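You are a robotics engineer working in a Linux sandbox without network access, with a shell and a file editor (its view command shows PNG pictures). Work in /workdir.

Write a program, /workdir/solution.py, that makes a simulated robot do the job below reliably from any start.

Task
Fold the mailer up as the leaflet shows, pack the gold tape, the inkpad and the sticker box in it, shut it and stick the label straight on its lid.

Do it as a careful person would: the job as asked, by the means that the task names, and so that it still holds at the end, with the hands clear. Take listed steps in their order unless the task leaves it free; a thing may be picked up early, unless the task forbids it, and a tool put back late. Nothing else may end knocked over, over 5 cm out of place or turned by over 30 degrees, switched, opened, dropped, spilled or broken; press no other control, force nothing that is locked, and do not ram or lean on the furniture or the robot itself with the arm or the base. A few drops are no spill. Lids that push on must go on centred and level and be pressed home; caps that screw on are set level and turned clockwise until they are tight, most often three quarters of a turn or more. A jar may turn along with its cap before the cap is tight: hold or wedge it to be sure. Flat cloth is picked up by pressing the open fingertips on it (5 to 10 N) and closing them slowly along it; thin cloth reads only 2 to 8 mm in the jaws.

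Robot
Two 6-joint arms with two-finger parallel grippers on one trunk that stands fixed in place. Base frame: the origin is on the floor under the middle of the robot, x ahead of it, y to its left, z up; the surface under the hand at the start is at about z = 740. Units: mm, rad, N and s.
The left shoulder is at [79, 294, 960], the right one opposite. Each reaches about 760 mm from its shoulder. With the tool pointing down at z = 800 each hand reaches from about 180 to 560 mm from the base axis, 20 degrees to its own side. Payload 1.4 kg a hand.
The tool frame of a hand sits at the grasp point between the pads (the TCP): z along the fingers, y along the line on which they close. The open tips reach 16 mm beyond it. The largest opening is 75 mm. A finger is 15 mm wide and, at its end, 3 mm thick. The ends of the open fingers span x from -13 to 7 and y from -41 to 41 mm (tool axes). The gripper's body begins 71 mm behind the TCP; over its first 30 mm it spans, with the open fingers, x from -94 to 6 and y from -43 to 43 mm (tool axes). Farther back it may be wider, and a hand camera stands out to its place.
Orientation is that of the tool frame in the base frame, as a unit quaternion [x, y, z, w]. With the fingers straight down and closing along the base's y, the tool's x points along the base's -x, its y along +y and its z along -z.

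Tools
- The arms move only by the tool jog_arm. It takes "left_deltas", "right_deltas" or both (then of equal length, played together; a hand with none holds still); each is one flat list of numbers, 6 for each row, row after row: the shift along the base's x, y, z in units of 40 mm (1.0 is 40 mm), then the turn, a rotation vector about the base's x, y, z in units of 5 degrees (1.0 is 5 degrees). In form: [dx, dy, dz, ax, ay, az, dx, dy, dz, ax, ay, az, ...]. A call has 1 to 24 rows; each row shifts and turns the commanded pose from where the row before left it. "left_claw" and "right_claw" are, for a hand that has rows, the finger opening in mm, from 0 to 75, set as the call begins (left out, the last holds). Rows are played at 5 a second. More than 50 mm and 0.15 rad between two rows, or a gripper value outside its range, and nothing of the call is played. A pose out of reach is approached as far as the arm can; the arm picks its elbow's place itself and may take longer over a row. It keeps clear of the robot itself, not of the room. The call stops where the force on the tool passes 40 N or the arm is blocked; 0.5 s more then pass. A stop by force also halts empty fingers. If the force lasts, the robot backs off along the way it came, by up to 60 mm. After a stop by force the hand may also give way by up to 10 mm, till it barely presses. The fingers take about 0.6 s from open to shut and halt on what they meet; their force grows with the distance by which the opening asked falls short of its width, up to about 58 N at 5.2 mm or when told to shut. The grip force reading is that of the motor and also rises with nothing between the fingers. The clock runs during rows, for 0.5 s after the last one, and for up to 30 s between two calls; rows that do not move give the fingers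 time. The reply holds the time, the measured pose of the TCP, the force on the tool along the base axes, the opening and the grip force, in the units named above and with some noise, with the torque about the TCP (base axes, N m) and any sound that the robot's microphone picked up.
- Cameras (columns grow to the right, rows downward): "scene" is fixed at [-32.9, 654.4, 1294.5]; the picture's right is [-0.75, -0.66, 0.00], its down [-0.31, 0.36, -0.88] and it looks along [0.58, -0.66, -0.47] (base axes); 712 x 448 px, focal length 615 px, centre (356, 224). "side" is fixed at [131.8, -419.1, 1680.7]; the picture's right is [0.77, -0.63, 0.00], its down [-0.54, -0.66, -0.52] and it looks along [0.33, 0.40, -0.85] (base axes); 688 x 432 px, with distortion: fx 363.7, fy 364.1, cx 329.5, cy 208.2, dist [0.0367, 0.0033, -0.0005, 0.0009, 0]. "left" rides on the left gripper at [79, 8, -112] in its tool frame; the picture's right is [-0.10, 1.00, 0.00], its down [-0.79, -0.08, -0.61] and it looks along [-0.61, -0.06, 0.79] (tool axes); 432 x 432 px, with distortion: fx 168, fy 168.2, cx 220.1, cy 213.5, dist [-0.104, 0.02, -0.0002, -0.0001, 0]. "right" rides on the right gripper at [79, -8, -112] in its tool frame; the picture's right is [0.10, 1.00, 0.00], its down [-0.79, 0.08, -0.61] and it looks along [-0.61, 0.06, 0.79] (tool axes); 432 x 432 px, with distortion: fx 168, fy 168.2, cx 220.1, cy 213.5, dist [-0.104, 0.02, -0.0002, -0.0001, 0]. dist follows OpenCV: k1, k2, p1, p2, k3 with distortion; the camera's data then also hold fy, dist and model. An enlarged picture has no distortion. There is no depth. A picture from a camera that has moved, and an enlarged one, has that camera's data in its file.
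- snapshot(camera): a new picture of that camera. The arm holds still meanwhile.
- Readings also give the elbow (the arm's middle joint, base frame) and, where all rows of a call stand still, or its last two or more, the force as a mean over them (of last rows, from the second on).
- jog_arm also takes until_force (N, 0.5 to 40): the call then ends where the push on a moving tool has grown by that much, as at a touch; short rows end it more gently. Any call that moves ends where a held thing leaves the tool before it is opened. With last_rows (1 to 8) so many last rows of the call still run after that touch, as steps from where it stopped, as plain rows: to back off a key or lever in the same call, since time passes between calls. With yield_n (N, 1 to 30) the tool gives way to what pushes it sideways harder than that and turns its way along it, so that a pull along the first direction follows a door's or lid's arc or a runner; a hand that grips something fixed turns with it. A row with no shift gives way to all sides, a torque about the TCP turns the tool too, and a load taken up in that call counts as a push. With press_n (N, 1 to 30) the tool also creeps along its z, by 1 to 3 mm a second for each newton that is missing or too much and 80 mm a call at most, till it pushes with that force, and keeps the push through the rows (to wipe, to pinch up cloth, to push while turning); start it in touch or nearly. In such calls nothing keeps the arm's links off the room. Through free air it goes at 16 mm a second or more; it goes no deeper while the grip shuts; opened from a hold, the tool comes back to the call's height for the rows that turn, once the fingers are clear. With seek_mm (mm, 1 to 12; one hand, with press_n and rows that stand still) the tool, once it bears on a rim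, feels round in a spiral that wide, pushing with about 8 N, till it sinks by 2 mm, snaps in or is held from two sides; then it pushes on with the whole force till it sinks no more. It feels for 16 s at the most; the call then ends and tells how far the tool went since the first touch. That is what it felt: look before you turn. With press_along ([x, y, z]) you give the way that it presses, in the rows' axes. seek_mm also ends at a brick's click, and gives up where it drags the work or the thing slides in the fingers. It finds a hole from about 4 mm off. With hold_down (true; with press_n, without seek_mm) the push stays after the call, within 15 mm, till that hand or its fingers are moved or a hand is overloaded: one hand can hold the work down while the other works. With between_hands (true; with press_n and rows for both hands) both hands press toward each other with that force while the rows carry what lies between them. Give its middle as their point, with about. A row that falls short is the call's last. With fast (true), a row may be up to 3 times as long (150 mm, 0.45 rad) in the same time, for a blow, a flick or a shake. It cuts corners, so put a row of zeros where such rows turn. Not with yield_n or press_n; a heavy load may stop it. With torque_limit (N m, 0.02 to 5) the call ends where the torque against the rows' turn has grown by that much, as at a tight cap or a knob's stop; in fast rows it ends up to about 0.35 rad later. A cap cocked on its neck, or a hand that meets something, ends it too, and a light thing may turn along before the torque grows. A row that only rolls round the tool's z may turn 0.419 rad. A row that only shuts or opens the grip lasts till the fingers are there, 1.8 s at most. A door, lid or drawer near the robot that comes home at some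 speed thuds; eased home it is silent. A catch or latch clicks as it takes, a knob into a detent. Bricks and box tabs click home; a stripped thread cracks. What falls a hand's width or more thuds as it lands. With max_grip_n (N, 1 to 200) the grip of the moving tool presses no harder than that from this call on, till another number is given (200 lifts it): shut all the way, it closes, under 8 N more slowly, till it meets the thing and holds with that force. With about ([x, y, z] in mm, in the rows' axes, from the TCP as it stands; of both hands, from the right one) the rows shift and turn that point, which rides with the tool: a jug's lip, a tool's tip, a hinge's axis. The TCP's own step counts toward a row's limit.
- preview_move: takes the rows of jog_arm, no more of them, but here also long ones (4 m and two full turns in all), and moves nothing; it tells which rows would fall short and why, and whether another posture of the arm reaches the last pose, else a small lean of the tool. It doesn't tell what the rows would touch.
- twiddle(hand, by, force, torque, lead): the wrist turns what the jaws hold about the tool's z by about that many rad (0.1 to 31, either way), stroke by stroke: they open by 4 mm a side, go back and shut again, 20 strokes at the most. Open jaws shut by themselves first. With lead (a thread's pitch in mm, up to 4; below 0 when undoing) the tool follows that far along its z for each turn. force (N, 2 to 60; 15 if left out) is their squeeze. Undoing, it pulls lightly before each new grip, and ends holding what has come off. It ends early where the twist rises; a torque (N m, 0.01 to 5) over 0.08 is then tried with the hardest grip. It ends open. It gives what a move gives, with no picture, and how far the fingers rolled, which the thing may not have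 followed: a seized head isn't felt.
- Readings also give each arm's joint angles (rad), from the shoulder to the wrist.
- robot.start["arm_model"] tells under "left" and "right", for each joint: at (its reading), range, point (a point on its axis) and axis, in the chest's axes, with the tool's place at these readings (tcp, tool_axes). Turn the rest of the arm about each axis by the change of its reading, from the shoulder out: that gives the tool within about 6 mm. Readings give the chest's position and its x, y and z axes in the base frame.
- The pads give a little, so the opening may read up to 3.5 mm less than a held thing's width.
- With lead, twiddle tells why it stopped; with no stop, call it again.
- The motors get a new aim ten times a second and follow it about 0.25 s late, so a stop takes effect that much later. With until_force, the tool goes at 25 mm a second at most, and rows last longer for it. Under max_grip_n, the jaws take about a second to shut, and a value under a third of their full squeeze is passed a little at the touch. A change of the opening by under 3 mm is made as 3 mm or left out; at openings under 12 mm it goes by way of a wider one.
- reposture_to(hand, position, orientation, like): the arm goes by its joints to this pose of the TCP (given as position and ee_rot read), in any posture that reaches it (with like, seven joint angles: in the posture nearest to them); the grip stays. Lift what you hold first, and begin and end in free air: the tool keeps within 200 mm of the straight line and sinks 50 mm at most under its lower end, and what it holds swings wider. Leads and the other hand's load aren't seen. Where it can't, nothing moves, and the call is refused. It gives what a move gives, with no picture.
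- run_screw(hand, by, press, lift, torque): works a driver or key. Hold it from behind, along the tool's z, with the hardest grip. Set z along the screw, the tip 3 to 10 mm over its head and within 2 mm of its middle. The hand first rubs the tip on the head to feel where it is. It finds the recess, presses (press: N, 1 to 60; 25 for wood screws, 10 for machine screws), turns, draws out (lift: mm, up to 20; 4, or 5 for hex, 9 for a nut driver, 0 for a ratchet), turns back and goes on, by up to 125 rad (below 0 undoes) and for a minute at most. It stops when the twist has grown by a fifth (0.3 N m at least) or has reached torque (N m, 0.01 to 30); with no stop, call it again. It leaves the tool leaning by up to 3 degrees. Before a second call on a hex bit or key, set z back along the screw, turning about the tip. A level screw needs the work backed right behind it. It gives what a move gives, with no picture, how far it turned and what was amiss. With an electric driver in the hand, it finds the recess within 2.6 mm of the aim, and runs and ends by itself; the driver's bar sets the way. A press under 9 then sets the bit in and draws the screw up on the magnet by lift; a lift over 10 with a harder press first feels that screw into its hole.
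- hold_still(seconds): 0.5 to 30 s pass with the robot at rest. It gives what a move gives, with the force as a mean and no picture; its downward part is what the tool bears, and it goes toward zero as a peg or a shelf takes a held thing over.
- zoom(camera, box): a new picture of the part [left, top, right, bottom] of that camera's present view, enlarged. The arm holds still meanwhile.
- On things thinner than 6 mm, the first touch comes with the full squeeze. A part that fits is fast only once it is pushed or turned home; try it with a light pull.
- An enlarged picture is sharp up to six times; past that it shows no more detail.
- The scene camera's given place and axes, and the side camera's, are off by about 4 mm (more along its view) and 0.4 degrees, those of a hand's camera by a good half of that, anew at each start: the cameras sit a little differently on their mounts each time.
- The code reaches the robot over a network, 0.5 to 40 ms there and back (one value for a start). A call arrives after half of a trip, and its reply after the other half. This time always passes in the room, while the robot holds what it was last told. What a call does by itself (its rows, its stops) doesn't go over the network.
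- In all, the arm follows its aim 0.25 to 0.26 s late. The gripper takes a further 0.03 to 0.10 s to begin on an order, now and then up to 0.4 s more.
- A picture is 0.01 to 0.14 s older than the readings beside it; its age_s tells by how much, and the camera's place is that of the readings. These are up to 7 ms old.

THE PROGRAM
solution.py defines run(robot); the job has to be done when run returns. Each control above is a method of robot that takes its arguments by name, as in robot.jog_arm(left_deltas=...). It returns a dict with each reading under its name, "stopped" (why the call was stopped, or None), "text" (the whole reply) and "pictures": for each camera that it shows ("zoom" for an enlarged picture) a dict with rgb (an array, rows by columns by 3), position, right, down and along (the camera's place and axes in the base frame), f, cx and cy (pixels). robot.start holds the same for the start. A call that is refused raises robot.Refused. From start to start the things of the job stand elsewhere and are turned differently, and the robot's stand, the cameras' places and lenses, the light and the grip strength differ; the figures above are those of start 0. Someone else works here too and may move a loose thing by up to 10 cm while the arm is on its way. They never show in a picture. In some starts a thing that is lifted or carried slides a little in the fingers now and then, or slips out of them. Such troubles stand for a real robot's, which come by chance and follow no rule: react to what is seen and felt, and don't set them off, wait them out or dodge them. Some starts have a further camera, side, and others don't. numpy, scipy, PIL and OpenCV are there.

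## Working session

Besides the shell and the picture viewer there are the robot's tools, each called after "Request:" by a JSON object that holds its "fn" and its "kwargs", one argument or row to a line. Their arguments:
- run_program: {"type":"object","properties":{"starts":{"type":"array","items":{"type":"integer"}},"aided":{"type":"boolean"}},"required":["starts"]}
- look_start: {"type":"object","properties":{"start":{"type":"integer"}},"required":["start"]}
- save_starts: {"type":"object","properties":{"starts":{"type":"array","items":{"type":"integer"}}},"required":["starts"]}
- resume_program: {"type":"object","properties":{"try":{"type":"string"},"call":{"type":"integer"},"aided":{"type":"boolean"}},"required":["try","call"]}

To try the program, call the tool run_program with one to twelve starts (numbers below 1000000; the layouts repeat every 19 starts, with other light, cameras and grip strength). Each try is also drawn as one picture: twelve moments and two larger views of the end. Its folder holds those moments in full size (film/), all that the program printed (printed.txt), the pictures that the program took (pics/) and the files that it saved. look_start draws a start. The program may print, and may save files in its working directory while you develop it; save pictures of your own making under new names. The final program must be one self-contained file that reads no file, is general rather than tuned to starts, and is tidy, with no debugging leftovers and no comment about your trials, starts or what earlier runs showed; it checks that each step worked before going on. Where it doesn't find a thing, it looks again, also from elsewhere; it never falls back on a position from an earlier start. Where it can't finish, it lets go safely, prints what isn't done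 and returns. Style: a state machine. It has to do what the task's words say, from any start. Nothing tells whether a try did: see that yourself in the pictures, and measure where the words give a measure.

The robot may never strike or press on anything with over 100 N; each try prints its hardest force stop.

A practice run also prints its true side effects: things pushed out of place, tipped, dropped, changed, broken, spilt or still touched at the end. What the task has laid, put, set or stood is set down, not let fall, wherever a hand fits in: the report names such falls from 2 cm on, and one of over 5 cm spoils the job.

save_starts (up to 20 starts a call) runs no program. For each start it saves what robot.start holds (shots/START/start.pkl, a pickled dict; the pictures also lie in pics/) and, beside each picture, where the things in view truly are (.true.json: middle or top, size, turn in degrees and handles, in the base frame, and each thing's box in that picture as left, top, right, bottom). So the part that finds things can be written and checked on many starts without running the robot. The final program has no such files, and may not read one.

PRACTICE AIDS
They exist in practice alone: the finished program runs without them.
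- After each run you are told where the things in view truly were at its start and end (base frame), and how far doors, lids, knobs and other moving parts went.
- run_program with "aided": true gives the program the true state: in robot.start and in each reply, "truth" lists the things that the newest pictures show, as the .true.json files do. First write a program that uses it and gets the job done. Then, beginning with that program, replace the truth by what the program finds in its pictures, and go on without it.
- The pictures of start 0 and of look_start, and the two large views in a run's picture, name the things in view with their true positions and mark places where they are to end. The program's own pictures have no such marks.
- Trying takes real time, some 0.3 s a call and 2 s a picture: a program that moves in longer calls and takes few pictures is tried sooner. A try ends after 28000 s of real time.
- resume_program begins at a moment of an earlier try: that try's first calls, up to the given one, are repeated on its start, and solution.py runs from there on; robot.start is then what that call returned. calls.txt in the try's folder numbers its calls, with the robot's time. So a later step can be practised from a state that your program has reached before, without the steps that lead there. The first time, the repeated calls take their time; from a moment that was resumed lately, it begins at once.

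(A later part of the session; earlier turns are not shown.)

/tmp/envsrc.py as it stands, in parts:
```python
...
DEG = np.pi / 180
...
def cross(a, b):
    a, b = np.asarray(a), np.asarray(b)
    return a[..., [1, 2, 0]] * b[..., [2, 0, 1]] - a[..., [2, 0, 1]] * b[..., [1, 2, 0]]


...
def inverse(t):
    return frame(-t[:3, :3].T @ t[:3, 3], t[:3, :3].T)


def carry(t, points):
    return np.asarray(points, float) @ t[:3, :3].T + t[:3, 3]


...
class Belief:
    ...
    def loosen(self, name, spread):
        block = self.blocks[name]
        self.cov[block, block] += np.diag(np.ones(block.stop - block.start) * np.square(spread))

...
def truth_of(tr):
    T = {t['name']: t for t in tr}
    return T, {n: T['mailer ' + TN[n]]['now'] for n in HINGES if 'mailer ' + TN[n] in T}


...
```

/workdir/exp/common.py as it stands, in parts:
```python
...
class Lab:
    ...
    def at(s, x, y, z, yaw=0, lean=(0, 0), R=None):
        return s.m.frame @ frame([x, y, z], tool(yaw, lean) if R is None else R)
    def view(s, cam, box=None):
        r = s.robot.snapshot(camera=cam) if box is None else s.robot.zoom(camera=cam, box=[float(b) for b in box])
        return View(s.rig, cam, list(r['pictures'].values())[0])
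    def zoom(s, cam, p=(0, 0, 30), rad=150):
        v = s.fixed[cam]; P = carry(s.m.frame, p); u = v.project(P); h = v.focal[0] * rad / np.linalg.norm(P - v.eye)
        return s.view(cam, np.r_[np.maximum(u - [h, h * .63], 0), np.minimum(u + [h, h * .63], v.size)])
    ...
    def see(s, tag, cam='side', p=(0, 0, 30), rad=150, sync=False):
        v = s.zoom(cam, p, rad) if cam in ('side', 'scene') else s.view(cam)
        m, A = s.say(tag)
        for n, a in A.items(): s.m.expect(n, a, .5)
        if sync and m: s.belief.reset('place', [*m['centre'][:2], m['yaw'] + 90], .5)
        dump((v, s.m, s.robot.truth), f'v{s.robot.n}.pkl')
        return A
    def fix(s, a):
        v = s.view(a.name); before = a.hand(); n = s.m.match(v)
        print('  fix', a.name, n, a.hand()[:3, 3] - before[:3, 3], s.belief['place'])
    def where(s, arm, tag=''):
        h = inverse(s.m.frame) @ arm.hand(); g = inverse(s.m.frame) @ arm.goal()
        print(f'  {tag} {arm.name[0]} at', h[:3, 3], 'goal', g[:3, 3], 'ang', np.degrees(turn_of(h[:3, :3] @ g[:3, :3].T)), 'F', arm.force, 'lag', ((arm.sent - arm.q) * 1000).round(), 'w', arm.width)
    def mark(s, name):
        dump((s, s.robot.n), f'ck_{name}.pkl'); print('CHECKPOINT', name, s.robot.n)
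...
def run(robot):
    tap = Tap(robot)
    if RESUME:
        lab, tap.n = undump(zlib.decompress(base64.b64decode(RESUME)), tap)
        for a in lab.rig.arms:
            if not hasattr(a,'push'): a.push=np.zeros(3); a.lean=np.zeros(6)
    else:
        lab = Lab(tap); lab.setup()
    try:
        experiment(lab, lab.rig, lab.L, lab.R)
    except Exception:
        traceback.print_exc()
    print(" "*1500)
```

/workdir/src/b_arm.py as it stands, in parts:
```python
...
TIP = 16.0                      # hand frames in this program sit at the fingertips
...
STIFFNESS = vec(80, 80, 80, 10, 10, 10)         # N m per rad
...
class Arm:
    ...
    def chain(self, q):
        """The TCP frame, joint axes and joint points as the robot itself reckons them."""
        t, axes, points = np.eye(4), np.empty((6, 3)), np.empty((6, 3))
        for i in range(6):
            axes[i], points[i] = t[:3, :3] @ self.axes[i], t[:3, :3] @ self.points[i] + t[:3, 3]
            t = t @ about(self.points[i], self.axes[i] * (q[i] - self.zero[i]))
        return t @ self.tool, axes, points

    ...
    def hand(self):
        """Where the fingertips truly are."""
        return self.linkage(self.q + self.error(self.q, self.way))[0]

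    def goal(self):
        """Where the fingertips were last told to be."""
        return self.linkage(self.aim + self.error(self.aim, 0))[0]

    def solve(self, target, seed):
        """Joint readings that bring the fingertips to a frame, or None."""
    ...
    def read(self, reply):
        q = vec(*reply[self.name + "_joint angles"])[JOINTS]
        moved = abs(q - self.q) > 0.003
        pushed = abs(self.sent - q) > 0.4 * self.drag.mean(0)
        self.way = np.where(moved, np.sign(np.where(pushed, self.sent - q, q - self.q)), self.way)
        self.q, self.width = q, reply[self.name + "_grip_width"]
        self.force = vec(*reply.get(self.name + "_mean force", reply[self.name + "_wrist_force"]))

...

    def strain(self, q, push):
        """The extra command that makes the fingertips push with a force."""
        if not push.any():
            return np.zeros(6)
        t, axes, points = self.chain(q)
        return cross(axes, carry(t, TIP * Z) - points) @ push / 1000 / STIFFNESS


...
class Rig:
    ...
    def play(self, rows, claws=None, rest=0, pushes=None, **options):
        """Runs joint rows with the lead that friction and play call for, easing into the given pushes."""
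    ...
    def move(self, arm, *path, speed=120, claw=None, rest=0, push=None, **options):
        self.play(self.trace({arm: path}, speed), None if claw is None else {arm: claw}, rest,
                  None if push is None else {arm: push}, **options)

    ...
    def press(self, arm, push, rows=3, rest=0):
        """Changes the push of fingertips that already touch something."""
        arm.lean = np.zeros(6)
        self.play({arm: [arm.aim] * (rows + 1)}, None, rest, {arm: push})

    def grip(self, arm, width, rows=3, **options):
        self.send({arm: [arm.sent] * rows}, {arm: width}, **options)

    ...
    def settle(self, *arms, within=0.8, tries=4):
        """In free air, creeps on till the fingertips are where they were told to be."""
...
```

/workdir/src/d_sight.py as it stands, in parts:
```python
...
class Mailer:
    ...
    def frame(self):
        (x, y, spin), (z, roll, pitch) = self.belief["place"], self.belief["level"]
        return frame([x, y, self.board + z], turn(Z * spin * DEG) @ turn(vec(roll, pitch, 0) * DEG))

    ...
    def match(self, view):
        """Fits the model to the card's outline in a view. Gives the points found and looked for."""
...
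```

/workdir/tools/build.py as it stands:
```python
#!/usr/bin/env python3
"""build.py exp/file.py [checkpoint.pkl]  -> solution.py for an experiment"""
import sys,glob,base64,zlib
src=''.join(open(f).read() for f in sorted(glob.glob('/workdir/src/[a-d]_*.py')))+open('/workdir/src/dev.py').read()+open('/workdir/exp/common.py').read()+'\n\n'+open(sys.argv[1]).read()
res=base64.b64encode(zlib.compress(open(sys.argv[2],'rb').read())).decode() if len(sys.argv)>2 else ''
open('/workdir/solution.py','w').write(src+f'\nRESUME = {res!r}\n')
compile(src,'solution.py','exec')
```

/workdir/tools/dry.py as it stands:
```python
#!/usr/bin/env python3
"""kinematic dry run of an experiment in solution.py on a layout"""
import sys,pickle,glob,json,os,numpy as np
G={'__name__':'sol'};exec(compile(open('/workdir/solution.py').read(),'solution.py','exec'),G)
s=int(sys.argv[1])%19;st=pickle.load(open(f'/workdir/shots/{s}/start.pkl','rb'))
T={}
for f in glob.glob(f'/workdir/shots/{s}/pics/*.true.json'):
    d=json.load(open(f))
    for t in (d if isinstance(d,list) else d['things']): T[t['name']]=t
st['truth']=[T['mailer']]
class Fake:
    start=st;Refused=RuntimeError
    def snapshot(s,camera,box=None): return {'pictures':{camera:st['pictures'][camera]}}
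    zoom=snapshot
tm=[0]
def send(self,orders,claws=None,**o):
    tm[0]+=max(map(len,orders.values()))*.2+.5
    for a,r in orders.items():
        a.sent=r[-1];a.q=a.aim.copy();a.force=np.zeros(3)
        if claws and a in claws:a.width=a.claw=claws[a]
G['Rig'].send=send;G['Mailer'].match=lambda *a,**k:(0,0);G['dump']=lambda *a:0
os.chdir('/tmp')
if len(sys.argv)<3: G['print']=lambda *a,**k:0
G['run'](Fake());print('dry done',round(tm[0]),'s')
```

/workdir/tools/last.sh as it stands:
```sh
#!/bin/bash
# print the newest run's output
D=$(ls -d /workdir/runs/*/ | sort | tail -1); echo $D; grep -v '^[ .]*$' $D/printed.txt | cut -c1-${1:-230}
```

```bash
cd /workdir
cat > exp/e1.py <<'EOF'
def experiment(s, rig, L, R):
    rig.move(L, s.at(-120, 170, 100))
    hold = lambda z: s.at(0, -105, z, 90, (0, -30))
    rig.move(R, hold(60), hold(10), claw=70, rest=2); rig.move(R, hold(4)); rig.press(R, -16 * Z, rest=2); s.where(R)
    s.mark('held')
    f = lambda x, z, l=30: s.at(x, 50, z+1, -90, (-l, 0)) @ frame(35*Y)
    rig.move(L, f(-108, 50), f(-108, 8), rest=2, claw=70); s.m.match(s.view('left')); rig.move(L, f(-105.5, 5), rest=2); rig.settle(L)
    rig.move(L, f(-105, -1), speed=30, rest=1); s.where(L)
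    rig.move(L, f(-98, -1), speed=30, rest=1); s.where(L)
    rig.move(L, f(-102, 0), speed=30, rest=1, push=6*X-2*Z); s.where(L)
    rig.move(L, f(-102, 3), speed=10, rest=1, push=6*X); s.where(L)
    rig.move(L, f(-100, 18), speed=20, rest=1); s.where(L)
    S = lambda t: s.see(t, 'side', (-60,0,20), 90)
    S('18')
    rig.move(L, f(-85, 18), speed=30, rest=1, push=0*X); s.where(L); S('85')
    for x, z in ((-70, 18), (-53, 25), (-40, 25), (-25, 20), (-20, 8)):
        rig.move(L, f(-70, 25), f(min(x,-40), 25), f(x, z), speed=60, rest=1); s.where(L); S(f'push {x}')
        rig.move(L, f(x, 25), f(-110, 25), speed=60, rest=1); S('rel')
        rig.move(L, f(-110, 6), f(-90, 6), speed=60)
    rig.move(L, f(-110, 25)); s.robot.hold_still(seconds=20); S('later')
EOF
tools/build.py exp/e1.py && tools/dry.py 3 && tools/build.py exp/e1.py runs/010_start3/ck_cal.pkl
```

```text
dry done 59 sTraceback (most recent call last):
  File "solution.py", line 870, in run
    experiment(lab, lab.rig, lab.L, lab.R)
    ~~~~~~~~~~^^^^^^^^^^^^^^^^^^^^^^^^^^^^
  File "solution.py", line 895, in experiment
    rig.move(L, f(-110, 25)); s.robot.hold_still(seconds=20); S('later')
                              ~~~~~~~~~~~~~~~~~~^^^^^^^^^^^^
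  File "solution.py", line 767, in call
    r = getattr(self._r, name)(**kw)
        ~~~~~~~^^^^^^^^^^^^^^^
AttributeError: 'Fake' object has no attribute 'hold_still'
```

Request:
{"fn": "resume_program", "kwargs": {
  "try": "runs/010_start3",
  "call": 14,
  "aided": true
}}

```text
start 3: the program ran to its end; ended at 86 s after 47 calls; force stops 0; side effects: swap box right side is still touched; picture: runs/014_start3/film.png
truly, at the start (base frame, mm): mailer middle [411.0, 23.0, 753.0], turned -89.0 degrees; gold tape middle [512.0, 368.0, 760.0], turned -58.0 degrees; mailer inside top [415.0, 23.0, 755.0], turned -89.0 degrees; inkpad middle [635.0, 299.0, 760.0], turned -61.0 degrees; sticker box middle [556.0, 181.0, 760.0], turned 89.0 degrees; label middle [520.0, -266.0, 827.0], turned -89.0 degrees; mailer right front ear middle [337.0, -88.0, 753.0], turned to -0.0 degrees (shut 90.0, open 0.0); mailer front wall middle [334.0, 21.0, 753.0], turned to 0.0 degrees (shut 90.0, open 0.0); mailer right outer wall middle [413.0, -94.0, 753.0], turned to 0.0 degrees (shut 90.0, open 0.0); mailer right wall top middle [413.0, -123.0, 753.0], turned to -0.0 degrees (shut 90.0, open 0.0); mailer right inner wall middle [414.0, -151.0, 753.0], turned to -0.0 degrees (shut 90.0, open 0.0); mailer left front ear middle [334.0, 131.0, 753.0], turned to -0.0 degrees (shut 90.0, open 0.0); mailer right back ear middle [488.0, -86.0, 753.0], turned to 0.0 degrees (shut 90.0, open 0.0); mailer back wall middle [488.0, 24.0, 753.0], turned to -0.0 degrees (shut 90.0, open 0.0); blue project board middle [484.0, 24.0, 746.0], turned -89.0 degrees; mailer left outer wall middle [409.0, 139.0, 753.0], turned to 0.0 degrees (shut 90.0, open 0.0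)
truly, at the end (base frame, mm): mailer middle [413.0, 23.0, 753.0], turned -90.0 degrees; gold tape middle [512.0, 368.0, 760.0], turned -58.0 degrees; mailer inside top [417.0, 23.0, 755.0], turned -90.0 degrees; inkpad middle [635.0, 299.0, 760.0], turned -61.0 degrees; sticker box middle [556.0, 181.0, 760.0], turned 89.0 degrees; label middle [520.0, -266.0, 827.0], turned -89.0 degrees; mailer right outer wall middle [414.0, -93.0, 753.0], turned to -0.0 degrees (shut 90.0, open 0.0); mailer right wall top middle [414.0, -122.0, 753.0], turned to 0.1 degrees (shut 90.0, open 0.0); mailer right inner wall middle [414.0, -150.0, 754.0], turned to -0.0 degrees (shut 90.0, open 0.0); mailer right front ear middle [338.0, -87.0, 753.0], turned to 0.0 degrees (shut 90.0, open 0.0); mailer front wall middle [336.0, 23.0, 753.0], turned to 0.0 degrees (shut 90.0, open 0.0); mailer right back ear middle [489.0, -86.0, 753.0], turned to 0.0 degrees (shut 90.0, open 0.0); mailer left front ear middle [336.0, 132.0, 754.0], turned to -0.0 degrees (shut 90.0, open 0.0); mailer left outer wall middle [412.0, 140.0, 753.0], turned to -0.0 degrees (shut 90.0, open 0.0); blue project board middle [484.0, 24.0, 746.0], turned -89.0 degrees; mailer back wall middle [490.0, 24.0, 753.0], turned to 0.0 degrees (shut 90.0, open 0.0)
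truly, parts that move: mailer right front ear turns from 90 (shut) to 0 (open) degrees: -0 at the start, -0 to -0 on the way, 0 at the end; mailer front wall turns from 90 (shut) to 0 (open) degrees: 0 at the start, 0 to 0 on the way, 0 at the end; mailer right outer wall turns from 90 (shut) to 0 (open) degrees: 0 at the start, 0 to 0 on the way, -0 at the end; mailer right wall top turns from 90 (shut) to 0 (open) degrees: -0 at the start, -0 to 0.1 on the way, 0.1 at the end; mailer right inner wall turns from 90 (shut) to 0 (open) degrees: -0 at the start, -0 to -0 on the way, -0 at the end; mailer left front ear turns from 90 (shut) to 0 (open) degrees: -0 at the start, -0 to -0 on the way, -0 at the end; mailer right back ear turns from 90 (shut) to 0 (open) degrees: 0 at the start, 0 to 0 on the way, 0 at the end; mailer back wall turns from 90 (shut) to 0 (open) degrees: -0 at the start, -0 to -0 on the way, 0 at the end
0.1] lag [ -8.  23. -24.  21. -15. -13.] w 70.2
#45 push -40: ([413.0, 23.0, 753.0], 0.0, 0) front=0 LFE=-0 LO=-0 LT=-0 RFE=0 RBE=0 RO=-0 RT=0 RI=-0
#47 rel: ([413.0, 23.0, 753.0], 0.0, 0) front=0 back=0 LFE=-0 LO=-0 RFE=0 RBE=0 RO=-0 RT=0 RI=-0
   l at [ 7.  50.  37.5] goal [ 5.3 50.  38.5] ang [-0.4 -0.1  0. ] F [-2.5  1.3  1.4] lag [ -3.  20. -21.  -1. -10. -10.] w 70.2
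#50 push -25: ([413.0, 23.0, 753.0], 0.0, 0) front=0 back=0 LFE=-0 LO=-0 RFE=0 RBE=0 RO=-0 RT=0 RI=-0
#52 rel: ([413.0, 23.0, 753.0], 0.0, 0) front=0 back=0 LFE=-0 LO=-0 RFE=0 RBE=0 RO=-0 RT=0 RI=-0
   l at [ 9.1 53.2 25.1] goal [10.3 50.  26.5] ang [0.4 0.3 0.2] F [-1.7  1.   1.1] lag [ -6.  22. -24. -15. -17. -13.] w 70.2
#55 push -20: ([413.0, 23.0, 753.0], 0.0, 0) front=0 LFE=-0 LO=-0 LT=-0 RFE=0 RBE=0 RO=-0 RT=0 RI=-0
#57 rel: ([413.0, 23.0, 753.0], 0.0, 0) front=0 back=0 LFE=-0 LO=-0 RFE=0 RBE=0 RO=-0 RT=0 RI=-0
#61 later: ([413.0, 23.0, 753.0], 0.0, 0) front=0 back=0 LFE=-0 LO=-0 RFE=0 RBE=0 RO=-0 RT=0 RI=-0
```

```bash
cd /workdir && tools/last.sh 110 | head -20
```

```text
/workdir/runs/014_start3/
   r at [  -3.1 -106.5    4.9] goal [   0. -105.    4.] ang [-0.8  0.4 -0.2] F [-1.6 -0.6 18. ] lag [-1. 83. 4
CHECKPOINT held 18
   l at [-75.   50.2  18.1] goal [-74.7  50.   17.5] ang [ 0.1  0.2 -0.1] F [-2.5 -2.3  7. ] lag [ -7.  24.  1
   l at [-70.7  48.6  18.1] goal [-67.7  50.   17.5] ang [ 0.1  0.6 -0.4] F [-3.5  1.5  4.3] lag [-14.  26. -1
   l at [-70.1  53.4  19.7] goal [-71.7  50.   18.5] ang [ 1.1 -0.3 -0.1] F [-1.4 -1.8  1.9] lag [ -3. -20.   
   l at [-67.8  53.   21.4] goal [-71.7  50.   21.5] ang [ 0.9 -0.6  0.1] F [-2.7  0.9 -1.6] lag [ -4. -35. -3
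   l at [-48.2  38.   47. ] goal [-69.7  50.   36.5] ang [-2.6 -4.4  0.6] F [-0.9  0.2 -1.4] lag [-10. -30. -1
#31 18: ([413.0, 23.0, 753.0], 0.0, 0) front=-0 LFE=-0 LO=-0 LT=-0 RFE=0 RBE=0 RO=-0 RT=0 RI=-0
   l at [-50.8  45.2  36.3] goal [-54.7  50.   36.5] ang [-1.  -0.8  0. ] F [-1.8  2.2  0.7] lag [ -7.  16. -1
#33 85: ([413.0, 23.0, 753.0], 0.0, 0) front=-0 LFE=-0 LO=-0 LT=-0 RFE=0 RBE=0 RO=-0 RT=0 RI=-0
   l at [-42.2  51.4  34.5] goal [-39.7  50.   36.5] ang [0.3 0.4 0.2] F [0.7 0.7 0.5] lag [ -0.  19.  12. -16
#35 push -70: ([413.0, 23.0, 753.0], 0.0, 0) front=-0 LFE=-0 LO=-0 LT=-0 RFE=0 RBE=0 RO=-0 RT=0 RI=-0
#37 rel: ([413.0, 23.0, 753.0], 0.0, 0) front=-0 back=0 LFE=-0 LO=-0 RFE=0 RBE=0 RO=-0 RT=0 RI=-0
   l at [-20.1  47.1  43.5] goal [-22.7  50.   43.5] ang [-0.8 -0.5 -0.1] F [-2.1  2.   0.3] lag [ -6.  21. -2
#40 push -53: ([413.0, 23.0, 753.0], 0.0, 0) front=-0 LFE=-0 LO=-0 LT=-0 RFE=0 RBE=0 RO=-0 RT=0 RI=-0
#42 rel: ([413.0, 23.0, 753.0], 0.0, 0) front=-0 back=0 LFE=-0 LO=-0 RFE=0 RBE=0 RO=-0 RT=0 RI=-0
   l at [-8.4 48.5 43.3] goal [-9.7 50.  43.5] ang [-0.6 -0.5  0. ] F [-1.6  2.1  0.1] lag [ -8.  23. -24.  21
#45 push -40: ([413.0, 23.0, 753.0], 0.0, 0) front=0 LFE=-0 LO=-0 LT=-0 RFE=0 RBE=0 RO=-0 RT=0 RI=-0
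#47 rel: ([413.0, 23.0, 753.0], 0.0, 0) front=0 back=0 LFE=-0 LO=-0 RFE=0 RBE=0 RO=-0 RT=0 RI=-0
```

```bash
cd /workdir && cat > exp/e1.py <<'EOF'
def experiment(s, rig, L, R):
    rig.move(L, s.at(-120, 170, 100))
    hold = lambda z: s.at(35, -20, z, 0, (15, -15))
    hold = lambda z: s.at(40, -45, z, 90, (0, -40))
    rig.move(R, hold(60), hold(12), claw=70, rest=2); rig.move(R, hold(5)); rig.press(R, -24 * Z, rest=2); s.where(R)
    s.mark('held')
    S = lambda t: s.see(t, 'side', (-60,0,20), 90)
    for lean, F in ((10, 6), (10, 9), (25, 9), (10, 13)):
        f = lambda x, z, l=lean: s.at(x, 25, z+.5, -90, (-l, 0)) @ frame(20*Y)
        W = lambda: print('    ', carry(inverse(s.m.frame) @ L.hand(), -20*Y), L.force)
        rig.move(L, f(-108, 50), f(-108, 8), rest=2, claw=40); s.belief.loosen('place', 1); s.m.match(s.view('left')); rig.move(L, f(-105.5, 5), rest=2); rig.settle(L)
        rig.move(L, f(-105, -1), speed=30, rest=1); W()
        rig.move(L, f(-98, -1), speed=30, rest=1); W()
        rig.move(L, f(-102, 0), speed=30, rest=1, push=F*X-2*Z); W()
        rig.move(L, f(-102, 3), speed=10, rest=1, push=F*X); W(); S('3')
        rig.move(L, f(-102, 8), speed=10, rest=1, push=F*X); W(); S('8')
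        rig.move(L, f(-100, 18), speed=20, rest=1); W()
        if S('18').get('front', 0) > 5: break
        rig.move(L, f(-108, 30), push=0*X)
    else: return
    s.mark('up')
    f = lambda x, z, l=35: s.at(x, 25, z+.5, -90, (-l, 0)) @ frame(20*Y)
    rig.move(L, f(-95, 27), speed=20, push=4*X-2*Z)
    rig.move(L, f(-80, 22), speed=30, rest=1, push=0*X); W(); S('85')
    for x, z in ((-70, 18), (-53, 25), (-40, 25), (-30, 20)):
        rig.move(L, f(-70, 20), f(min(x,-40), 25), f(x, z), speed=60, rest=1); W(); S(f'push {x}')
        rig.move(L, f(-53, 30), f(-75, 50), f(-110, 50), speed=60, rest=1); S('rel')
        rig.move(L, f(-110, 6), f(-90, 6), speed=60)
    rig.move(L, f(-110, 25)); s.robot.hold_still(seconds=20); S('later')
EOF
sed -i 's/print(" "\*1500)/print("."*1500)/' exp/common.py; sed -i 's/    zoom=snapshot/    zoom=snapshot\n    def hold_still(s,**k): return {"text":""}/' tools/dry.py
tools/build.py exp/e1.py && tools/dry.py 3 && tools/build.py exp/e1.py runs/010_start3/ck_cal.pkl
```

```text
dry done 61 s
```

Request:
{"fn": "resume_program", "kwargs": {
  "try": "runs/010_start3",
  "call": 14,
  "aided": true
}}

```text
start 3: the program ran to its end; ended at 101 s after 63 calls; force stops 0; side effects: swap box is still touched; swap box back is still touched; picture: runs/015_start3/film.png
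truly, at the start (base frame, mm): mailer middle [411.0, 23.0, 753.0], turned -89.0 degrees; gold tape middle [512.0, 368.0, 760.0], turned -58.0 degrees; mailer inside top [415.0, 23.0, 755.0], turned -89.0 degrees; inkpad middle [635.0, 299.0, 760.0], turned -61.0 degrees; sticker box middle [556.0, 181.0, 760.0], turned 89.0 degrees; label middle [520.0, -266.0, 827.0], turned -89.0 degrees; mailer right front ear middle [337.0, -88.0, 753.0], turned to -0.0 degrees (shut 90.0, open 0.0); mailer front wall middle [334.0, 21.0, 753.0], turned to 0.0 degrees (shut 90.0, open 0.0); mailer right outer wall middle [413.0, -94.0, 753.0], turned to 0.0 degrees (shut 90.0, open 0.0); mailer right wall top middle [413.0, -123.0, 753.0], turned to -0.0 degrees (shut 90.0, open 0.0); mailer right inner wall middle [414.0, -151.0, 753.0], turned to -0.0 degrees (shut 90.0, open 0.0); mailer left front ear middle [334.0, 131.0, 753.0], turned to -0.0 degrees (shut 90.0, open 0.0); mailer right back ear middle [488.0, -86.0, 753.0], turned to 0.0 degrees (shut 90.0, open 0.0); mailer back wall middle [488.0, 24.0, 753.0], turned to -0.0 degrees (shut 90.0, open 0.0); blue project board middle [484.0, 24.0, 746.0], turned -89.0 degrees; mailer left outer wall middle [409.0, 139.0, 753.0], turned to 0.0 degrees (shut 90.0, open 0.0)
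truly, at the end (base frame, mm): mailer middle [413.0, 23.0, 753.0], turned -89.0 degrees; gold tape middle [512.0, 368.0, 760.0], turned -58.0 degrees; mailer inside top [417.0, 23.0, 755.0], turned -89.0 degrees; inkpad middle [635.0, 299.0, 760.0], turned -61.0 degrees; sticker box middle [556.0, 181.0, 760.0], turned 89.0 degrees; label middle [520.0, -266.0, 827.0], turned -89.0 degrees; mailer front wall middle [336.0, 22.0, 753.0], turned to 0.0 degrees (shut 90.0, open 0.0); mailer right back ear middle [489.0, -86.0, 754.0], turned to 0.0 degrees (shut 90.0, open 0.0); blue project board middle [484.0, 24.0, 746.0], turned -89.0 degrees; mailer back wall middle [490.0, 24.0, 753.0], turned to -0.0 degrees (shut 90.0, open 0.0); mailer right outer wall middle [414.0, -93.0, 753.0], turned to 0.0 degrees (shut 90.0, open 0.0); mailer right wall top middle [414.0, -122.0, 754.0], turned to -0.0 degrees (shut 90.0, open 0.0); mailer left front ear middle [336.0, 132.0, 753.0], turned to 0.0 degrees (shut 90.0, open 0.0); mailer right lid wing middle [567.0, -73.0, 753.0], turned to 0.0 degrees (shut 90.0, open 0.0); mailer right inner wall middle [414.0, -150.0, 754.0], turned to -0.0 degrees (shut 90.0, open 0.0); mailer right front ear middle [338.0, -87.0, 753.0], turned to 0.0 degrees (shut 90.0, open 0.0)
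truly, parts that move: mailer right front ear turns from 90 (shut) to 0 (open) degrees: -0 at the start, -0 to -0 on the way, 0 at the end; mailer front wall turns from 90 (shut) to 0 (open) degrees: 0 at the start, 0 to 8.4 on the way, 0 at the end; mailer right outer wall turns from 90 (shut) to 0 (open) degrees: 0 at the start, 0 to 0 on the way, 0 at the end; mailer right wall top turns from 90 (shut) to 0 (open) degrees: -0 at the start, -0 to -0 on the way, -0 at the end; mailer right inner wall turns from 90 (shut) to 0 (open) degrees: -0 at the start, -0 to -0 on the way, -0 at the end; mailer left front ear turns from 90 (shut) to 0 (open) degrees: -0 at the start, -0 to -0 on the way, 0 at the end; mailer right back ear turns from 90 (shut) to 0 (open) degrees: 0 at the start, 0 to 0 on the way, 0 at the end; mailer back wall turns from 90 (shut) to 0 (open) degrees: -0 at the start, -0 to -0 on the way, -0 at the end
.0, 23.0, 753.0], 1.0, 0) front=-0 back=-0 LFE=-0 LO=0 RBE=0 RW=0 RO=0 RT=-0 RI=-0
#58 rel: ([412.0, 23.0, 753.0], 1.0, 0) front=-0 back=-0 LFE=-0 RFE=0 RBE=0 RW=0 RO=0 RT=-0 RI=-0
     [-54.4  25.2  23.5] [-1.1  2.   1.4]
#61 push -53: ([412.0, 23.0, 753.0], 1.0, 0) front=-0 back=-0 LFE=0 LO=0 RBE=0 RW=0 RO=0 RT=-0 RI=-0
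#63 rel: ([412.0, 23.0, 753.0], 1.0, 0) front=-0 back=-0 LFE=0 RFE=0 RBE=0 RW=0 RO=0 RT=-0 RI=-0
     [-38.9  24.5  25.4] [-0.6  2.1  1. ]
#66 push -40: ([412.0, 23.0, 753.0], 1.0, 0) front=-0 back=-0 LFE=-0 LO=0 RBE=0 RW=0 RO=0 RT=-0 RI=-0
#68 rel: ([412.0, 23.0, 753.0], 1.0, 0) front=-0 back=-0 LFE=-0 RFE=0 RBE=0 RW=0 RO=0 RT=-0 RI=-0
     [-37.5  25.4  16.9] [-4.7  1.8  1.6]
#71 push -30: ([412.0, 23.0, 753.0], 1.0, 0) front=0 back=-0 LFE=0 LO=0 RBE=0 RW=0 RO=0 RT=-0 RI=-0
#73 rel: ([412.0, 23.0, 753.0], 1.0, 0) front=0 back=-0 LFE=0 RFE=0 RBE=0 RW=0 RO=0 RT=-0 RI=-0
#77 later: ([413.0, 23.0, 753.0], 1.0, 0) front=0 back=-0 LFE=0 RFE=0 RBE=0 RW=0 RO=0 RT=-0 RI=-0
............................................................................................................................................................................................................................................................................................................................................................................................................................................................................................................................................................................................................................................................................................................................................................................................................................................................................................................................................................................................................................................................................................................................................................................................................................................................................................................................................................................................................................................................................................................................................................
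```

```bash
cd /workdir && tools/last.sh 70
```

```text
/workdir/runs/015_start3/
   r at [ 35.1 -51.3   2.1] goal [ 40. -45.   5.] ang [-1.5  0.9 -0.5]
CHECKPOINT held 18
     [-106.3   25.8   -0.3] [-0.6 -1.6  7.4]
     [-101.2   25.3    0.2] [-2.4  1.9  0.8]
     [-100.5   26.9    0.5] [-2.6 -1.9  2.2]
     [-99.2  27.    1.7] [-4.   1.6 -1.8]
#30 3: ([411.0, 23.0, 753.0], 1.0, 0) front=0 back=-0 LFE=-0 LO=-0 RBE
     [-99.   27.2   3.4] [-3.9  0.8 -3. ]
#32 8: ([411.0, 23.0, 753.0], 1.0, 0) front=2 back=-0 LFE=-0 LO=-0 RBE
     [-69.9  17.1  25.7] [-0.5 -0.1 -1.3]
#34 18: ([411.0, 23.0, 753.0], 1.0, 0) front=0 back=-0 LFE=-0 LO=-0 RB
     [-106.6   26.4   -0.2] [-0.2 -0.8  4.9]
     [-101.6   25.7   -0.1] [-2.2  2.2  0.8]
     [-98.7  27.1   1.4] [-3.1 -1.6  2.6]
     [-97.6  28.4   2.3] [-6.6  1.4 -1.5]
#47 3: ([412.0, 23.0, 753.0], 1.0, 0) front=0 back=-0 LFE=-0 LO=-0 RBE
     [-97.6  28.4   3.6] [-6.   0.9 -2.5]
#49 8: ([412.0, 23.0, 753.0], 1.0, 0) front=2 back=-0 LFE=-0 LO=-0 RBE
     [-96.2  28.8   9.9] [-6.9  0.3 -4.6]
#51 18: ([412.0, 23.0, 753.0], 1.0, 0) front=8 back=-0 LFE=-0 RFE=0 RB
CHECKPOINT up 51
     [-79.7  24.2  21.5] [-1.3  2.4  1.9]
#54 85: ([412.0, 23.0, 753.0], 1.0, 0) front=-0 back=-0 LFE=-0 RFE=0 R
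     [-72.4  27.1  17.2] [-0.4 -0.8  1.2]
#56 push -70: ([412.0, 23.0, 753.0], 1.0, 0) front=-0 back=-0 LFE=-0 L
#58 rel: ([412.0, 23.0, 753.0], 1.0, 0) front=-0 back=-0 LFE=-0 RFE=0 
     [-54.4  25.2  23.5] [-1.1  2.   1.4]
#61 push -53: ([412.0, 23.0, 753.0], 1.0, 0) front=-0 back=-0 LFE=0 LO
#63 rel: ([412.0, 23.0, 753.0], 1.0, 0) front=-0 back=-0 LFE=0 RFE=0 R
     [-38.9  24.5  25.4] [-0.6  2.1  1. ]
#66 push -40: ([412.0, 23.0, 753.0], 1.0, 0) front=-0 back=-0 LFE=-0 L
#68 rel: ([412.0, 23.0, 753.0], 1.0, 0) front=-0 back=-0 LFE=-0 RFE=0 
     [-37.5  25.4  16.9] [-4.7  1.8  1.6]
#71 push -30: ([412.0, 23.0, 753.0], 1.0, 0) front=0 back=-0 LFE=0 LO=
#73 rel: ([412.0, 23.0, 753.0], 1.0, 0) front=0 back=-0 LFE=0 RFE=0 RB
#77 later: ([413.0, 23.0, 753.0], 1.0, 0) front=0 back=-0 LFE=0 RFE=0 
```

```bash
cd /workdir && sed -i 's/print("."\*1500)/print("\\n"*1500+".")/' exp/common.py; cat > exp/e1.py <<'EOF'
def experiment(s, rig, L, R):
    rig.move(L, s.at(-120, 170, 100))
    S = lambda t: s.see(t, 'side', (-60,0,20), 90)
    hold = lambda z, x=30: s.at(x, -20, z, 90, (0, -25))
    rig.move(R, hold(60), hold(12), claw=70, rest=2); rig.move(R, hold(4)); rig.press(R, -8 * Z, rest=2); s.where(R)
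    rig.move(R, hold(4, 0), speed=30, rest=2); s.where(R); S('dragged')
    rig.press(R, 0*Z); rig.move(R, hold(40, 5), rest=2)
    s.belief.loosen('place', [10,3,3]); s.belief.mean[s.belief.blocks['place'].start] -= 15; s.fix(R); s.fix(L)
    hold = lambda z: s.at(40, -45, z, 90, (0, -40))
    rig.move(R, hold(12), rest=2); rig.move(R, hold(5)); rig.press(R, -20 * Z, rest=2); s.where(R)
    s.mark('held')
    f = lambda x, z, l=45: s.at(x, 35, z+.5, -90, (-l, 0)) @ frame(20*Y)
    W = lambda: print('    ', carry(inverse(s.m.frame) @ L.hand(), -20*Y), L.force)
    rig.move(L, f(-112, 50), f(-110, 8), rest=2, claw=40); s.fix(L); rig.move(L, f(-108, 3), f(-97, -7), rest=2, speed=30); W()
    rig.move(L, f(-88, 0), rest=2, speed=30); W(); S('a')
    rig.move(L, f(-80, 8), rest=2, speed=30); W(); S('b')
    for x, z in ((-70, 12), (-55, 18), (-40, 25), (-25, 25), (-15, 15)):
        rig.move(L, f(-75, 10), f(min(x,-40), min(z,25), 35), f(x, z, 35), speed=60, rest=2); W(); S(f'push {x}')
        rig.move(L, f(min(x,-53), 25, 35), f(-80, 45), f(-110, 50), speed=60, rest=1); S('rel')
        rig.move(L, f(-110, 6), f(-97, -5), f(-88, 2), speed=60)
    rig.move(L, f(-110, 25)); s.robot.hold_still(seconds=20); S('later')
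EOF
tools/build.py exp/e1.py && tools/dry.py 3 && tools/build.py exp/e1.py runs/010_start3/ck_cal.pkl
```

```text
dry done 69 s
```

Request:
{"fn": "resume_program", "kwargs": {
  "try": "runs/010_start3",
  "call": 14,
  "aided": true
}}

```text
start 3: the program ran to its end; ended at 93 s after 48 calls; force stops 0; side effects: swap box is still touched; swap box back is still touched; picture: runs/016_start3/film.png
truly, at the start (base frame, mm): mailer middle [411.0, 23.0, 753.0], turned -89.0 degrees; gold tape middle [512.0, 368.0, 760.0], turned -58.0 degrees; mailer inside top [415.0, 23.0, 755.0], turned -89.0 degrees; inkpad middle [635.0, 299.0, 760.0], turned -61.0 degrees; sticker box middle [556.0, 181.0, 760.0], turned 89.0 degrees; label middle [520.0, -266.0, 827.0], turned -89.0 degrees; mailer right front ear middle [337.0, -88.0, 753.0], turned to -0.0 degrees (shut 90.0, open 0.0); mailer front wall middle [334.0, 21.0, 753.0], turned to 0.0 degrees (shut 90.0, open 0.0); mailer right outer wall middle [413.0, -94.0, 753.0], turned to 0.0 degrees (shut 90.0, open 0.0); mailer right wall top middle [413.0, -123.0, 753.0], turned to -0.0 degrees (shut 90.0, open 0.0); mailer right inner wall middle [414.0, -151.0, 753.0], turned to -0.0 degrees (shut 90.0, open 0.0); mailer left front ear middle [334.0, 131.0, 753.0], turned to -0.0 degrees (shut 90.0, open 0.0); mailer right back ear middle [488.0, -86.0, 753.0], turned to 0.0 degrees (shut 90.0, open 0.0); mailer back wall middle [488.0, 24.0, 753.0], turned to -0.0 degrees (shut 90.0, open 0.0); blue project board middle [484.0, 24.0, 746.0], turned -89.0 degrees; mailer left outer wall middle [409.0, 139.0, 753.0], turned to 0.0 degrees (shut 90.0, open 0.0)
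truly, at the end (base frame, mm): mailer middle [409.0, 23.0, 753.0], turned -89.0 degrees; gold tape middle [512.0, 368.0, 760.0], turned -58.0 degrees; mailer inside top [413.0, 23.0, 755.0], turned -89.0 degrees; inkpad middle [635.0, 299.0, 760.0], turned -61.0 degrees; sticker box middle [556.0, 181.0, 760.0], turned 89.0 degrees; label middle [520.0, -266.0, 827.0], turned -89.0 degrees; mailer right back ear middle [486.0, -86.0, 753.0], turned to 0.0 degrees (shut 90.0, open 0.0); mailer front wall middle [332.0, 22.0, 753.0], turned to 0.0 degrees (shut 90.0, open 0.0); mailer back wall middle [486.0, 24.0, 753.0], turned to -0.0 degrees (shut 90.0, open 0.0); blue project board middle [485.0, 24.0, 746.0], turned -89.0 degrees; mailer right outer wall middle [411.0, -94.0, 753.0], turned to 0.0 degrees (shut 90.0, open 0.0); mailer left front ear middle [332.0, 131.0, 753.0], turned to 0.0 degrees (shut 90.0, open 0.0); mailer right wall top middle [411.0, -123.0, 753.0], turned to -0.0 degrees (shut 90.0, open 0.0); mailer right lid wing middle [564.0, -73.0, 753.0], turned to 0.0 degrees (shut 90.0, open 0.0); mailer right inner wall middle [411.0, -151.0, 753.0], turned to -0.0 degrees (shut 90.0, open 0.0); mailer lid middle [562.0, 25.0, 753.0], turned to 0.0 degrees (shut 90.0, open 0.0)
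truly, parts that move: mailer right front ear turns from 90 (shut) to 0 (open) degrees: -0 at the start, -0 to -0 on the way, 0 at the end; mailer front wall turns from 90 (shut) to 0 (open) degrees: 0 at the start, 0 to 0 on the way, 0 at the end; mailer right outer wall turns from 90 (shut) to 0 (open) degrees: 0 at the start, 0 to 0 on the way, 0 at the end; mailer right wall top turns from 90 (shut) to 0 (open) degrees: -0 at the start, -0 to -0 on the way, -0 at the end; mailer right inner wall turns from 90 (shut) to 0 (open) degrees: -0 at the start, -0 to -0 on the way, -0 at the end; mailer left front ear turns from 90 (shut) to 0 (open) degrees: -0 at the start, -0 to -0 on the way, 0 at the end; mailer right back ear turns from 90 (shut) to 0 (open) degrees: 0 at the start, 0 to 0 on the way, 0 at the end; mailer back wall turns from 90 (shut) to 0 (open) degrees: -0 at the start, -0 to -0 on the way, -0 at the end
3.0], 1.0, 0) front=0 back=-0 LFE=0 LO=0 RBE=0 RW=0 RO=0 RT=-0 RI=-0
#43 rel: ([409.0, 23.0, 753.0], 1.0, 0) front=0 back=-0 lid=0 LFE=0 RBE=0 RW=0 RO=0 RT=-0 RI=-0
     [-104.4   44.5   -8.2] [-14.9   0.1  -1.1]
#46 push -40: ([409.0, 23.0, 753.0], 1.0, 0) front=0 back=-0 LFE=0 LO=0 RBE=0 RW=0 RO=0 RT=-0 RI=-0
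#48 rel: ([409.0, 23.0, 753.0], 1.0, 0) front=0 back=-0 lid=0 LFE=0 RBE=0 RW=0 RO=0 RT=-0 RI=-0
     [-102.9   44.8   -8.3] [-19.    0.    4.4]
#51 push -25: ([409.0, 23.0, 753.0], 1.0, 0) front=-0 back=-0 LFE=0 LO=0 RBE=0 RW=0 RO=0 RT=-0 RI=-0
#53 rel: ([409.0, 23.0, 753.0], 1.0, 0) front=0 back=-0 lid=0 LFE=0 RBE=0 RW=0 RO=0 RT=-0 RI=-0
     [-101.7   45.9   -7.9] [-26.4   0.8  13. ]
#56 push -15: ([409.0, 23.0, 753.0], 1.0, 0) front=-0 back=-0 LFE=0 LO=0 RBE=0 RW=0 RO=0 RT=-0 RI=-0
#58 rel: ([409.0, 23.0, 753.0], 1.0, 0) front=-0 back=-0 lid=0 LFE=0 RBE=0 RW=0 RO=0 RT=-0 RI=-0
#62 later: ([409.0, 23.0, 753.0], 1.0, 0) front=0 back=-0 lid=0 LFE=0 RBE=0 RW=0 RO=0 RT=-0 RI=-0




























































































































































































































































































































































































































































































































































































































































































































































































































































































































































































































































































































































































































































































































































































































































































































































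.
```

```bash
cd /workdir && tools/last.sh 70
```

```text
/workdir/runs/016_start3/
   r at [ 27.4 -19.5   5. ] goal [ 30. -20.   4.] ang [-0.4  0.3 -0.4]
   r at [ 24.5 -20.5   8. ] goal [  0. -20.   4.] ang [ 0.3 -4.8 -1.1]
#20 dragged: ([410.0, 23.0, 753.0], 1.0, 0) front=0 back=0 lid=-0 LFE=
  fix right (195, 210) [ 0.1 -0.   0.1] [408.4  23.7   1. ]
  fix left (145, 149) [-0.1 -0.   0. ] [408.7  23.7   1. ]
   r at [ 38.9 -51.7   3.4] goal [ 40. -45.   5.] ang [-1.2  0.4 -0.5]
CHECKPOINT held 27
  fix left (194, 218) [1.1 1.3 0.9] [408.6  23.5   0.9]
     [-107.3   38.4   -8.6] [-8.2  2.   6.5]
     [-106.3   40.3   -8.4] [-9.1 -0.3  1.8]
#32 a: ([409.0, 22.0, 753.0], 1.0, 0) front=0 back=-0 lid=0 LFE=0 RBE=
     [-105.8   40.6   -7.7] [-9.4 -0.4 -0.2]
#34 b: ([409.0, 22.0, 753.0], 1.0, 0) front=0 back=-0 lid=0 LFE=0 RBE=
     [-105.6   41.    -7.6] [-8.8 -0.8 -2.4]
#36 push -70: ([409.0, 22.0, 753.0], 1.0, 0) front=0 back=-0 lid=0 LFE
#38 rel: ([409.0, 22.0, 753.0], 1.0, 0) front=0 back=-0 lid=0 LFE=0 RB
     [-104.1   43.    -7.1] [-11.7  -1.1  -3.4]
#41 push -55: ([409.0, 22.0, 753.0], 1.0, 0) front=0 back=-0 LFE=0 LO=
#43 rel: ([409.0, 23.0, 753.0], 1.0, 0) front=0 back=-0 lid=0 LFE=0 RB
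     [-104.4   44.5   -8.2] [-14.9   0.1  -1.1]
#46 push -40: ([409.0, 23.0, 753.0], 1.0, 0) front=0 back=-0 LFE=0 LO=
#48 rel: ([409.0, 23.0, 753.0], 1.0, 0) front=0 back=-0 lid=0 LFE=0 RB
     [-102.9   44.8   -8.3] [-19.    0.    4.4]
#51 push -25: ([409.0, 23.0, 753.0], 1.0, 0) front=-0 back=-0 LFE=0 LO
#53 rel: ([409.0, 23.0, 753.0], 1.0, 0) front=0 back=-0 lid=0 LFE=0 RB
     [-101.7   45.9   -7.9] [-26.4   0.8  13. ]
#56 push -15: ([409.0, 23.0, 753.0], 1.0, 0) front=-0 back=-0 LFE=0 LO
#58 rel: ([409.0, 23.0, 753.0], 1.0, 0) front=-0 back=-0 lid=0 LFE=0 R
#62 later: ([409.0, 23.0, 753.0], 1.0, 0) front=0 back=-0 lid=0 LFE=0 
```

```bash
cd /workdir && sed -i 's/print("\\n"\*1500+".")/print("-"*1500)/' exp/common.py; sed -i 's/\^\[ \.\]/^[ .-]/' tools/last.sh; python3 - <<'EOF'
p='src/b_arm.py';s=open(p).read()
s=s.replace('''    def strain(self, q, push):
        """The extra command that makes the fingertips push with a force."""
        if not push.any():
            return np.zeros(6)
        t, axes, points = self.chain(q)
        return cross(axes, carry(t, TIP * Z) - points) @ push / 1000 / STIFFNESS
''','''    def levers(self, q):
        t, axes, points = self.chain(q)
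        return cross(axes, carry(t, TIP * Z) - points)

    def strain(self, q, push):
        """The extra command that makes the fingertips push with a force."""
        return self.levers(q) @ push / 1000 / STIFFNESS if push.any() else np.zeros(6)

    def force_for(self, shift):
        """The force that the soft joints build up over a shift of the fingertips."""
        levers = self.levers(self.aim)
        return np.linalg.solve(levers.T @ (levers / STIFFNESS[:, None]) / 1000, shift)
''')
s=s.replace('''    def grip(self''','''    def strive(self, arm, limit, within=1.5, tries=4):
        """Pushes harder, up to a limit, till the fingertips are where they were told to be."""
        for _ in range(tries):
            miss = arm.goal()[:3, 3] - arm.hand()[:3, 3]
            if np.linalg.norm(miss) < within:
                return True
            push = arm.push + arm.force_for(miss)
            self.play({arm: [arm.aim] * 3}, None, 1, {arm: push * min(1, limit / np.linalg.norm(push))})
        return False

    def grip(self''')
open(p,'w').write(s)
EOF
cat > exp/e1.py <<'EOF'
def experiment(s, rig, L, R):
    def S(t):
        s.zoom('side', (0,130,20), 60); T, A = truth_of(s.robot.truth); print('#', s.robot.n, t, [A.get('left '+n) for n in ('outer','top','inner')], T['mailer']['centre'])
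    f = lambda y, z, l=20: s.at(-25, y, z+.5, 0, (0, l)) @ frame(-20*Y)
    W = lambda: print('    ', carry(inverse(s.m.frame) @ L.hand(), L.width/2*Y), L.force, L.push)
    rig.press(R, -22*Z)
    rig.move(L, f(208, 50), f(208, 8), rest=2, claw=40); s.m.match(s.view('left')); rig.move(L, f(205, 5), rest=2); rig.settle(L)
    rig.move(L, f(204, -2), f(193, -2), speed=30, rest=1)
    rig.move(L, f(197, 0), speed=30, push=-6*Y-2*Z)
    rig.move(L, f(197, 3), speed=10, push=-6*Y)
    rig.move(L, f(195, 18), f(189, 35), f(180, 50), speed=30, push=-4*Y-2*Z); W(); S('up')
    rig.move(L, f(190, 50), push=0*Y); rig.move(L, f(215, 50), rest=2); S('rel')
    s.mark('set')
    g = lambda y, z, l=45: s.at(0, y, z, 0, (0, l))
    rig.move(L, g(225, 30), claw=0, rest=2); rig.move(L, g(215, 4))
    for a in (30, 60, 90, 110, 130):
        e = lambda a: g(91 + 40*np.cos(a*DEG) + 4*np.sin(a*DEG), 1.5 + 40*np.sin(a*DEG) - 4*np.cos(a*DEG), 60 if a < 100 else 45)
        rig.move(L, g(215, 4, 60), g(170, 4, 60), *[e(b) for b in range(20, a+1, 10)], speed=80, rest=2); rig.strive(L, 14); W(); S(f'push {a}')
        rig.move(L, e(a-20), push=0*Y); rig.move(L, g(150, 30, 60), g(215, 20, 60), rest=2); S('rel')
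    s.robot.hold_still(seconds=20); S('later')
EOF
tools/build.py exp/e1.py && tools/dry.py 3 && tools/build.py exp/e1.py runs/010_start3/ck_held.pkl
```

```text
dry done 58 s
```

Request:
{"fn": "resume_program", "kwargs": {
  "try": "runs/010_start3",
  "call": 18,
  "aided": true
}}

```text
start 3: the program ran to its end; ended at 43 s after 20 calls; force stops 1, the hardest at 40 N; side effects: swap box is still touched; picture: runs/017_start3/film.png
truly, at the start (base frame, mm): mailer middle [411.0, 23.0, 753.0], turned -89.0 degrees; gold tape middle [512.0, 368.0, 760.0], turned -58.0 degrees; mailer inside top [415.0, 23.0, 755.0], turned -89.0 degrees; inkpad middle [635.0, 299.0, 760.0], turned -61.0 degrees; sticker box middle [556.0, 181.0, 760.0], turned 89.0 degrees; label middle [520.0, -266.0, 827.0], turned -89.0 degrees; mailer right front ear middle [337.0, -88.0, 753.0], turned to -0.0 degrees (shut 90.0, open 0.0); mailer front wall middle [334.0, 21.0, 753.0], turned to 0.0 degrees (shut 90.0, open 0.0); mailer right outer wall middle [413.0, -94.0, 753.0], turned to 0.0 degrees (shut 90.0, open 0.0); mailer right wall top middle [413.0, -123.0, 753.0], turned to -0.0 degrees (shut 90.0, open 0.0); mailer right inner wall middle [414.0, -151.0, 753.0], turned to -0.0 degrees (shut 90.0, open 0.0); mailer left front ear middle [334.0, 131.0, 753.0], turned to -0.0 degrees (shut 90.0, open 0.0); mailer right back ear middle [488.0, -86.0, 753.0], turned to 0.0 degrees (shut 90.0, open 0.0); mailer back wall middle [488.0, 24.0, 753.0], turned to -0.0 degrees (shut 90.0, open 0.0); blue project board middle [484.0, 24.0, 746.0], turned -89.0 degrees; mailer left outer wall middle [409.0, 139.0, 753.0], turned to 0.0 degrees (shut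 90.0, open 0.0)
truly, at the end (base frame, mm): mailer middle [418.0, -31.0, 753.0], turned -90.0 degrees; gold tape middle [512.0, 368.0, 760.0], turned -58.0 degrees; mailer inside top [422.0, -31.0, 755.0], turned -90.0 degrees; inkpad middle [635.0, 299.0, 760.0], turned -61.0 degrees; sticker box middle [556.0, 181.0, 760.0], turned 89.0 degrees; label middle [520.0, -266.0, 827.0], turned -89.0 degrees; mailer left inner wall middle [419.0, 143.0, 754.0], turned to 0.5 degrees (shut 90.0, open 0.0); mailer left wall top middle [419.0, 115.0, 754.0], turned to 0.1 degrees (shut 90.0, open 0.0); mailer front wall middle [341.0, -30.0, 754.0], turned to 0.1 degrees (shut 90.0, open 0.0); mailer back wall middle [495.0, -31.0, 754.0], turned to 0.1 degrees (shut 90.0, open 0.0); mailer right outer wall middle [417.0, -147.0, 754.0], turned to 0.1 degrees (shut 90.0, open 0.0); mailer left outer wall middle [418.0, 86.0, 753.0], turned to 0.0 degrees (shut 90.0, open 0.0); blue project board middle [484.0, 24.0, 746.0], turned -89.0 degrees; mailer right front ear middle [341.0, -140.0, 754.0], turned to 0.0 degrees (shut 90.0, open 0.0); mailer right back ear middle [493.0, -141.0, 754.0], turned to 0.1 degrees (shut 90.0, open 0.0); mailer right wall top middle [417.0, -176.0, 754.0], turned to -0.0 degrees (shut 90.0, open 0.0)
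truly, parts that move: mailer right front ear turns from 90 (shut) to 0 (open) degrees: -0 at the start, -0 to -0 on the way, 0 at the end; mailer front wall turns from 90 (shut) to 0 (open) degrees: 0 at the start, 0 to 0.1 on the way, 0.1 at the end; mailer right outer wall turns from 90 (shut) to 0 (open) degrees: 0 at the start, 0 to 0.1 on the way, 0.1 at the end; mailer right wall top turns from 90 (shut) to 0 (open) degrees: -0 at the start, -0 to -0 on the way, -0 at the end; mailer right inner wall turns from 90 (shut) to 0 (open) degrees: -0 at the start, -0 to -0 on the way, -0 at the end; mailer left front ear turns from 90 (shut) to 0 (open) degrees: -0 at the start, -0 to -0 on the way, -0 at the end; mailer right back ear turns from 90 (shut) to 0 (open) degrees: 0 at the start, 0 to 0.1 on the way, 0.1 at the end; mailer back wall turns from 90 (shut) to 0 (open) degrees: -0 at the start, -0 to 0.1 on the way, 0.1 at the end
~~~^^^^^^^^^^^^^^^^^^^^^^^^^^^^
  File "solution.py", line 909, in experiment
    rig.move(L, g(215, 4, 60), g(170, 4, 60), *[e(b) for b in range(20, a+1, 10)], speed=80, rest=2); rig.strive(L, 14); W(); S(f'push {a}')
                                                                                                      ~~~~~~~~~~^^^^^^^
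  File "solution.py", line 392, in strive
    self.play({arm: [arm.aim] * 3}, None, 1, {arm: push * min(1, limit / np.linalg.norm(push))})
    ~~~~~~~~~^^^^^^^^^^^^^^^^^^^^^^^^^^^^^^^^^^^^^^^^^^^^^^^^^^^^^^^^^^^^^^^^^^^^^^^^^^^^^^^^^^^
  File "solution.py", line 371, in play
    self.send(orders, claws, **options)
    ~~~~~~~~~^^^^^^^^^^^^^^^^^^^^^^^^^^
  File "solution.py", line 340, in send
    raise Trouble("a move was stopped: %s" % reply["stopped"])
<run_path>.Trouble: a move was stopped: stopped in row 3 (right hand): the force on the tool passed its limit at 40 N (the readings are from after the stop); the commanded pose is now the measured one
------------------------------------------------------------------------------------------------------------------------------------------------------------------------------------------------------------------------------------------------------------------------------------------------------------------------------------------------------------------------------------------------------------------------------------------------------------------------------------------------------------------------------------------------------------------------------------------------------------------------------------------------------------------------------------------------------------------------------------------------------------------------------------------------------------------------------------------------------------------------------------------------------------------------------------------------------------------------------------------------------------------------------------------------------------------------------------------------------------------------------------------------------------------------------------------------------------------------------------------------------------------------------------------------------------------------------------------------------------------------------------------------------------------------------------------------------------------------------------------------------------------------------------------------------------
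```

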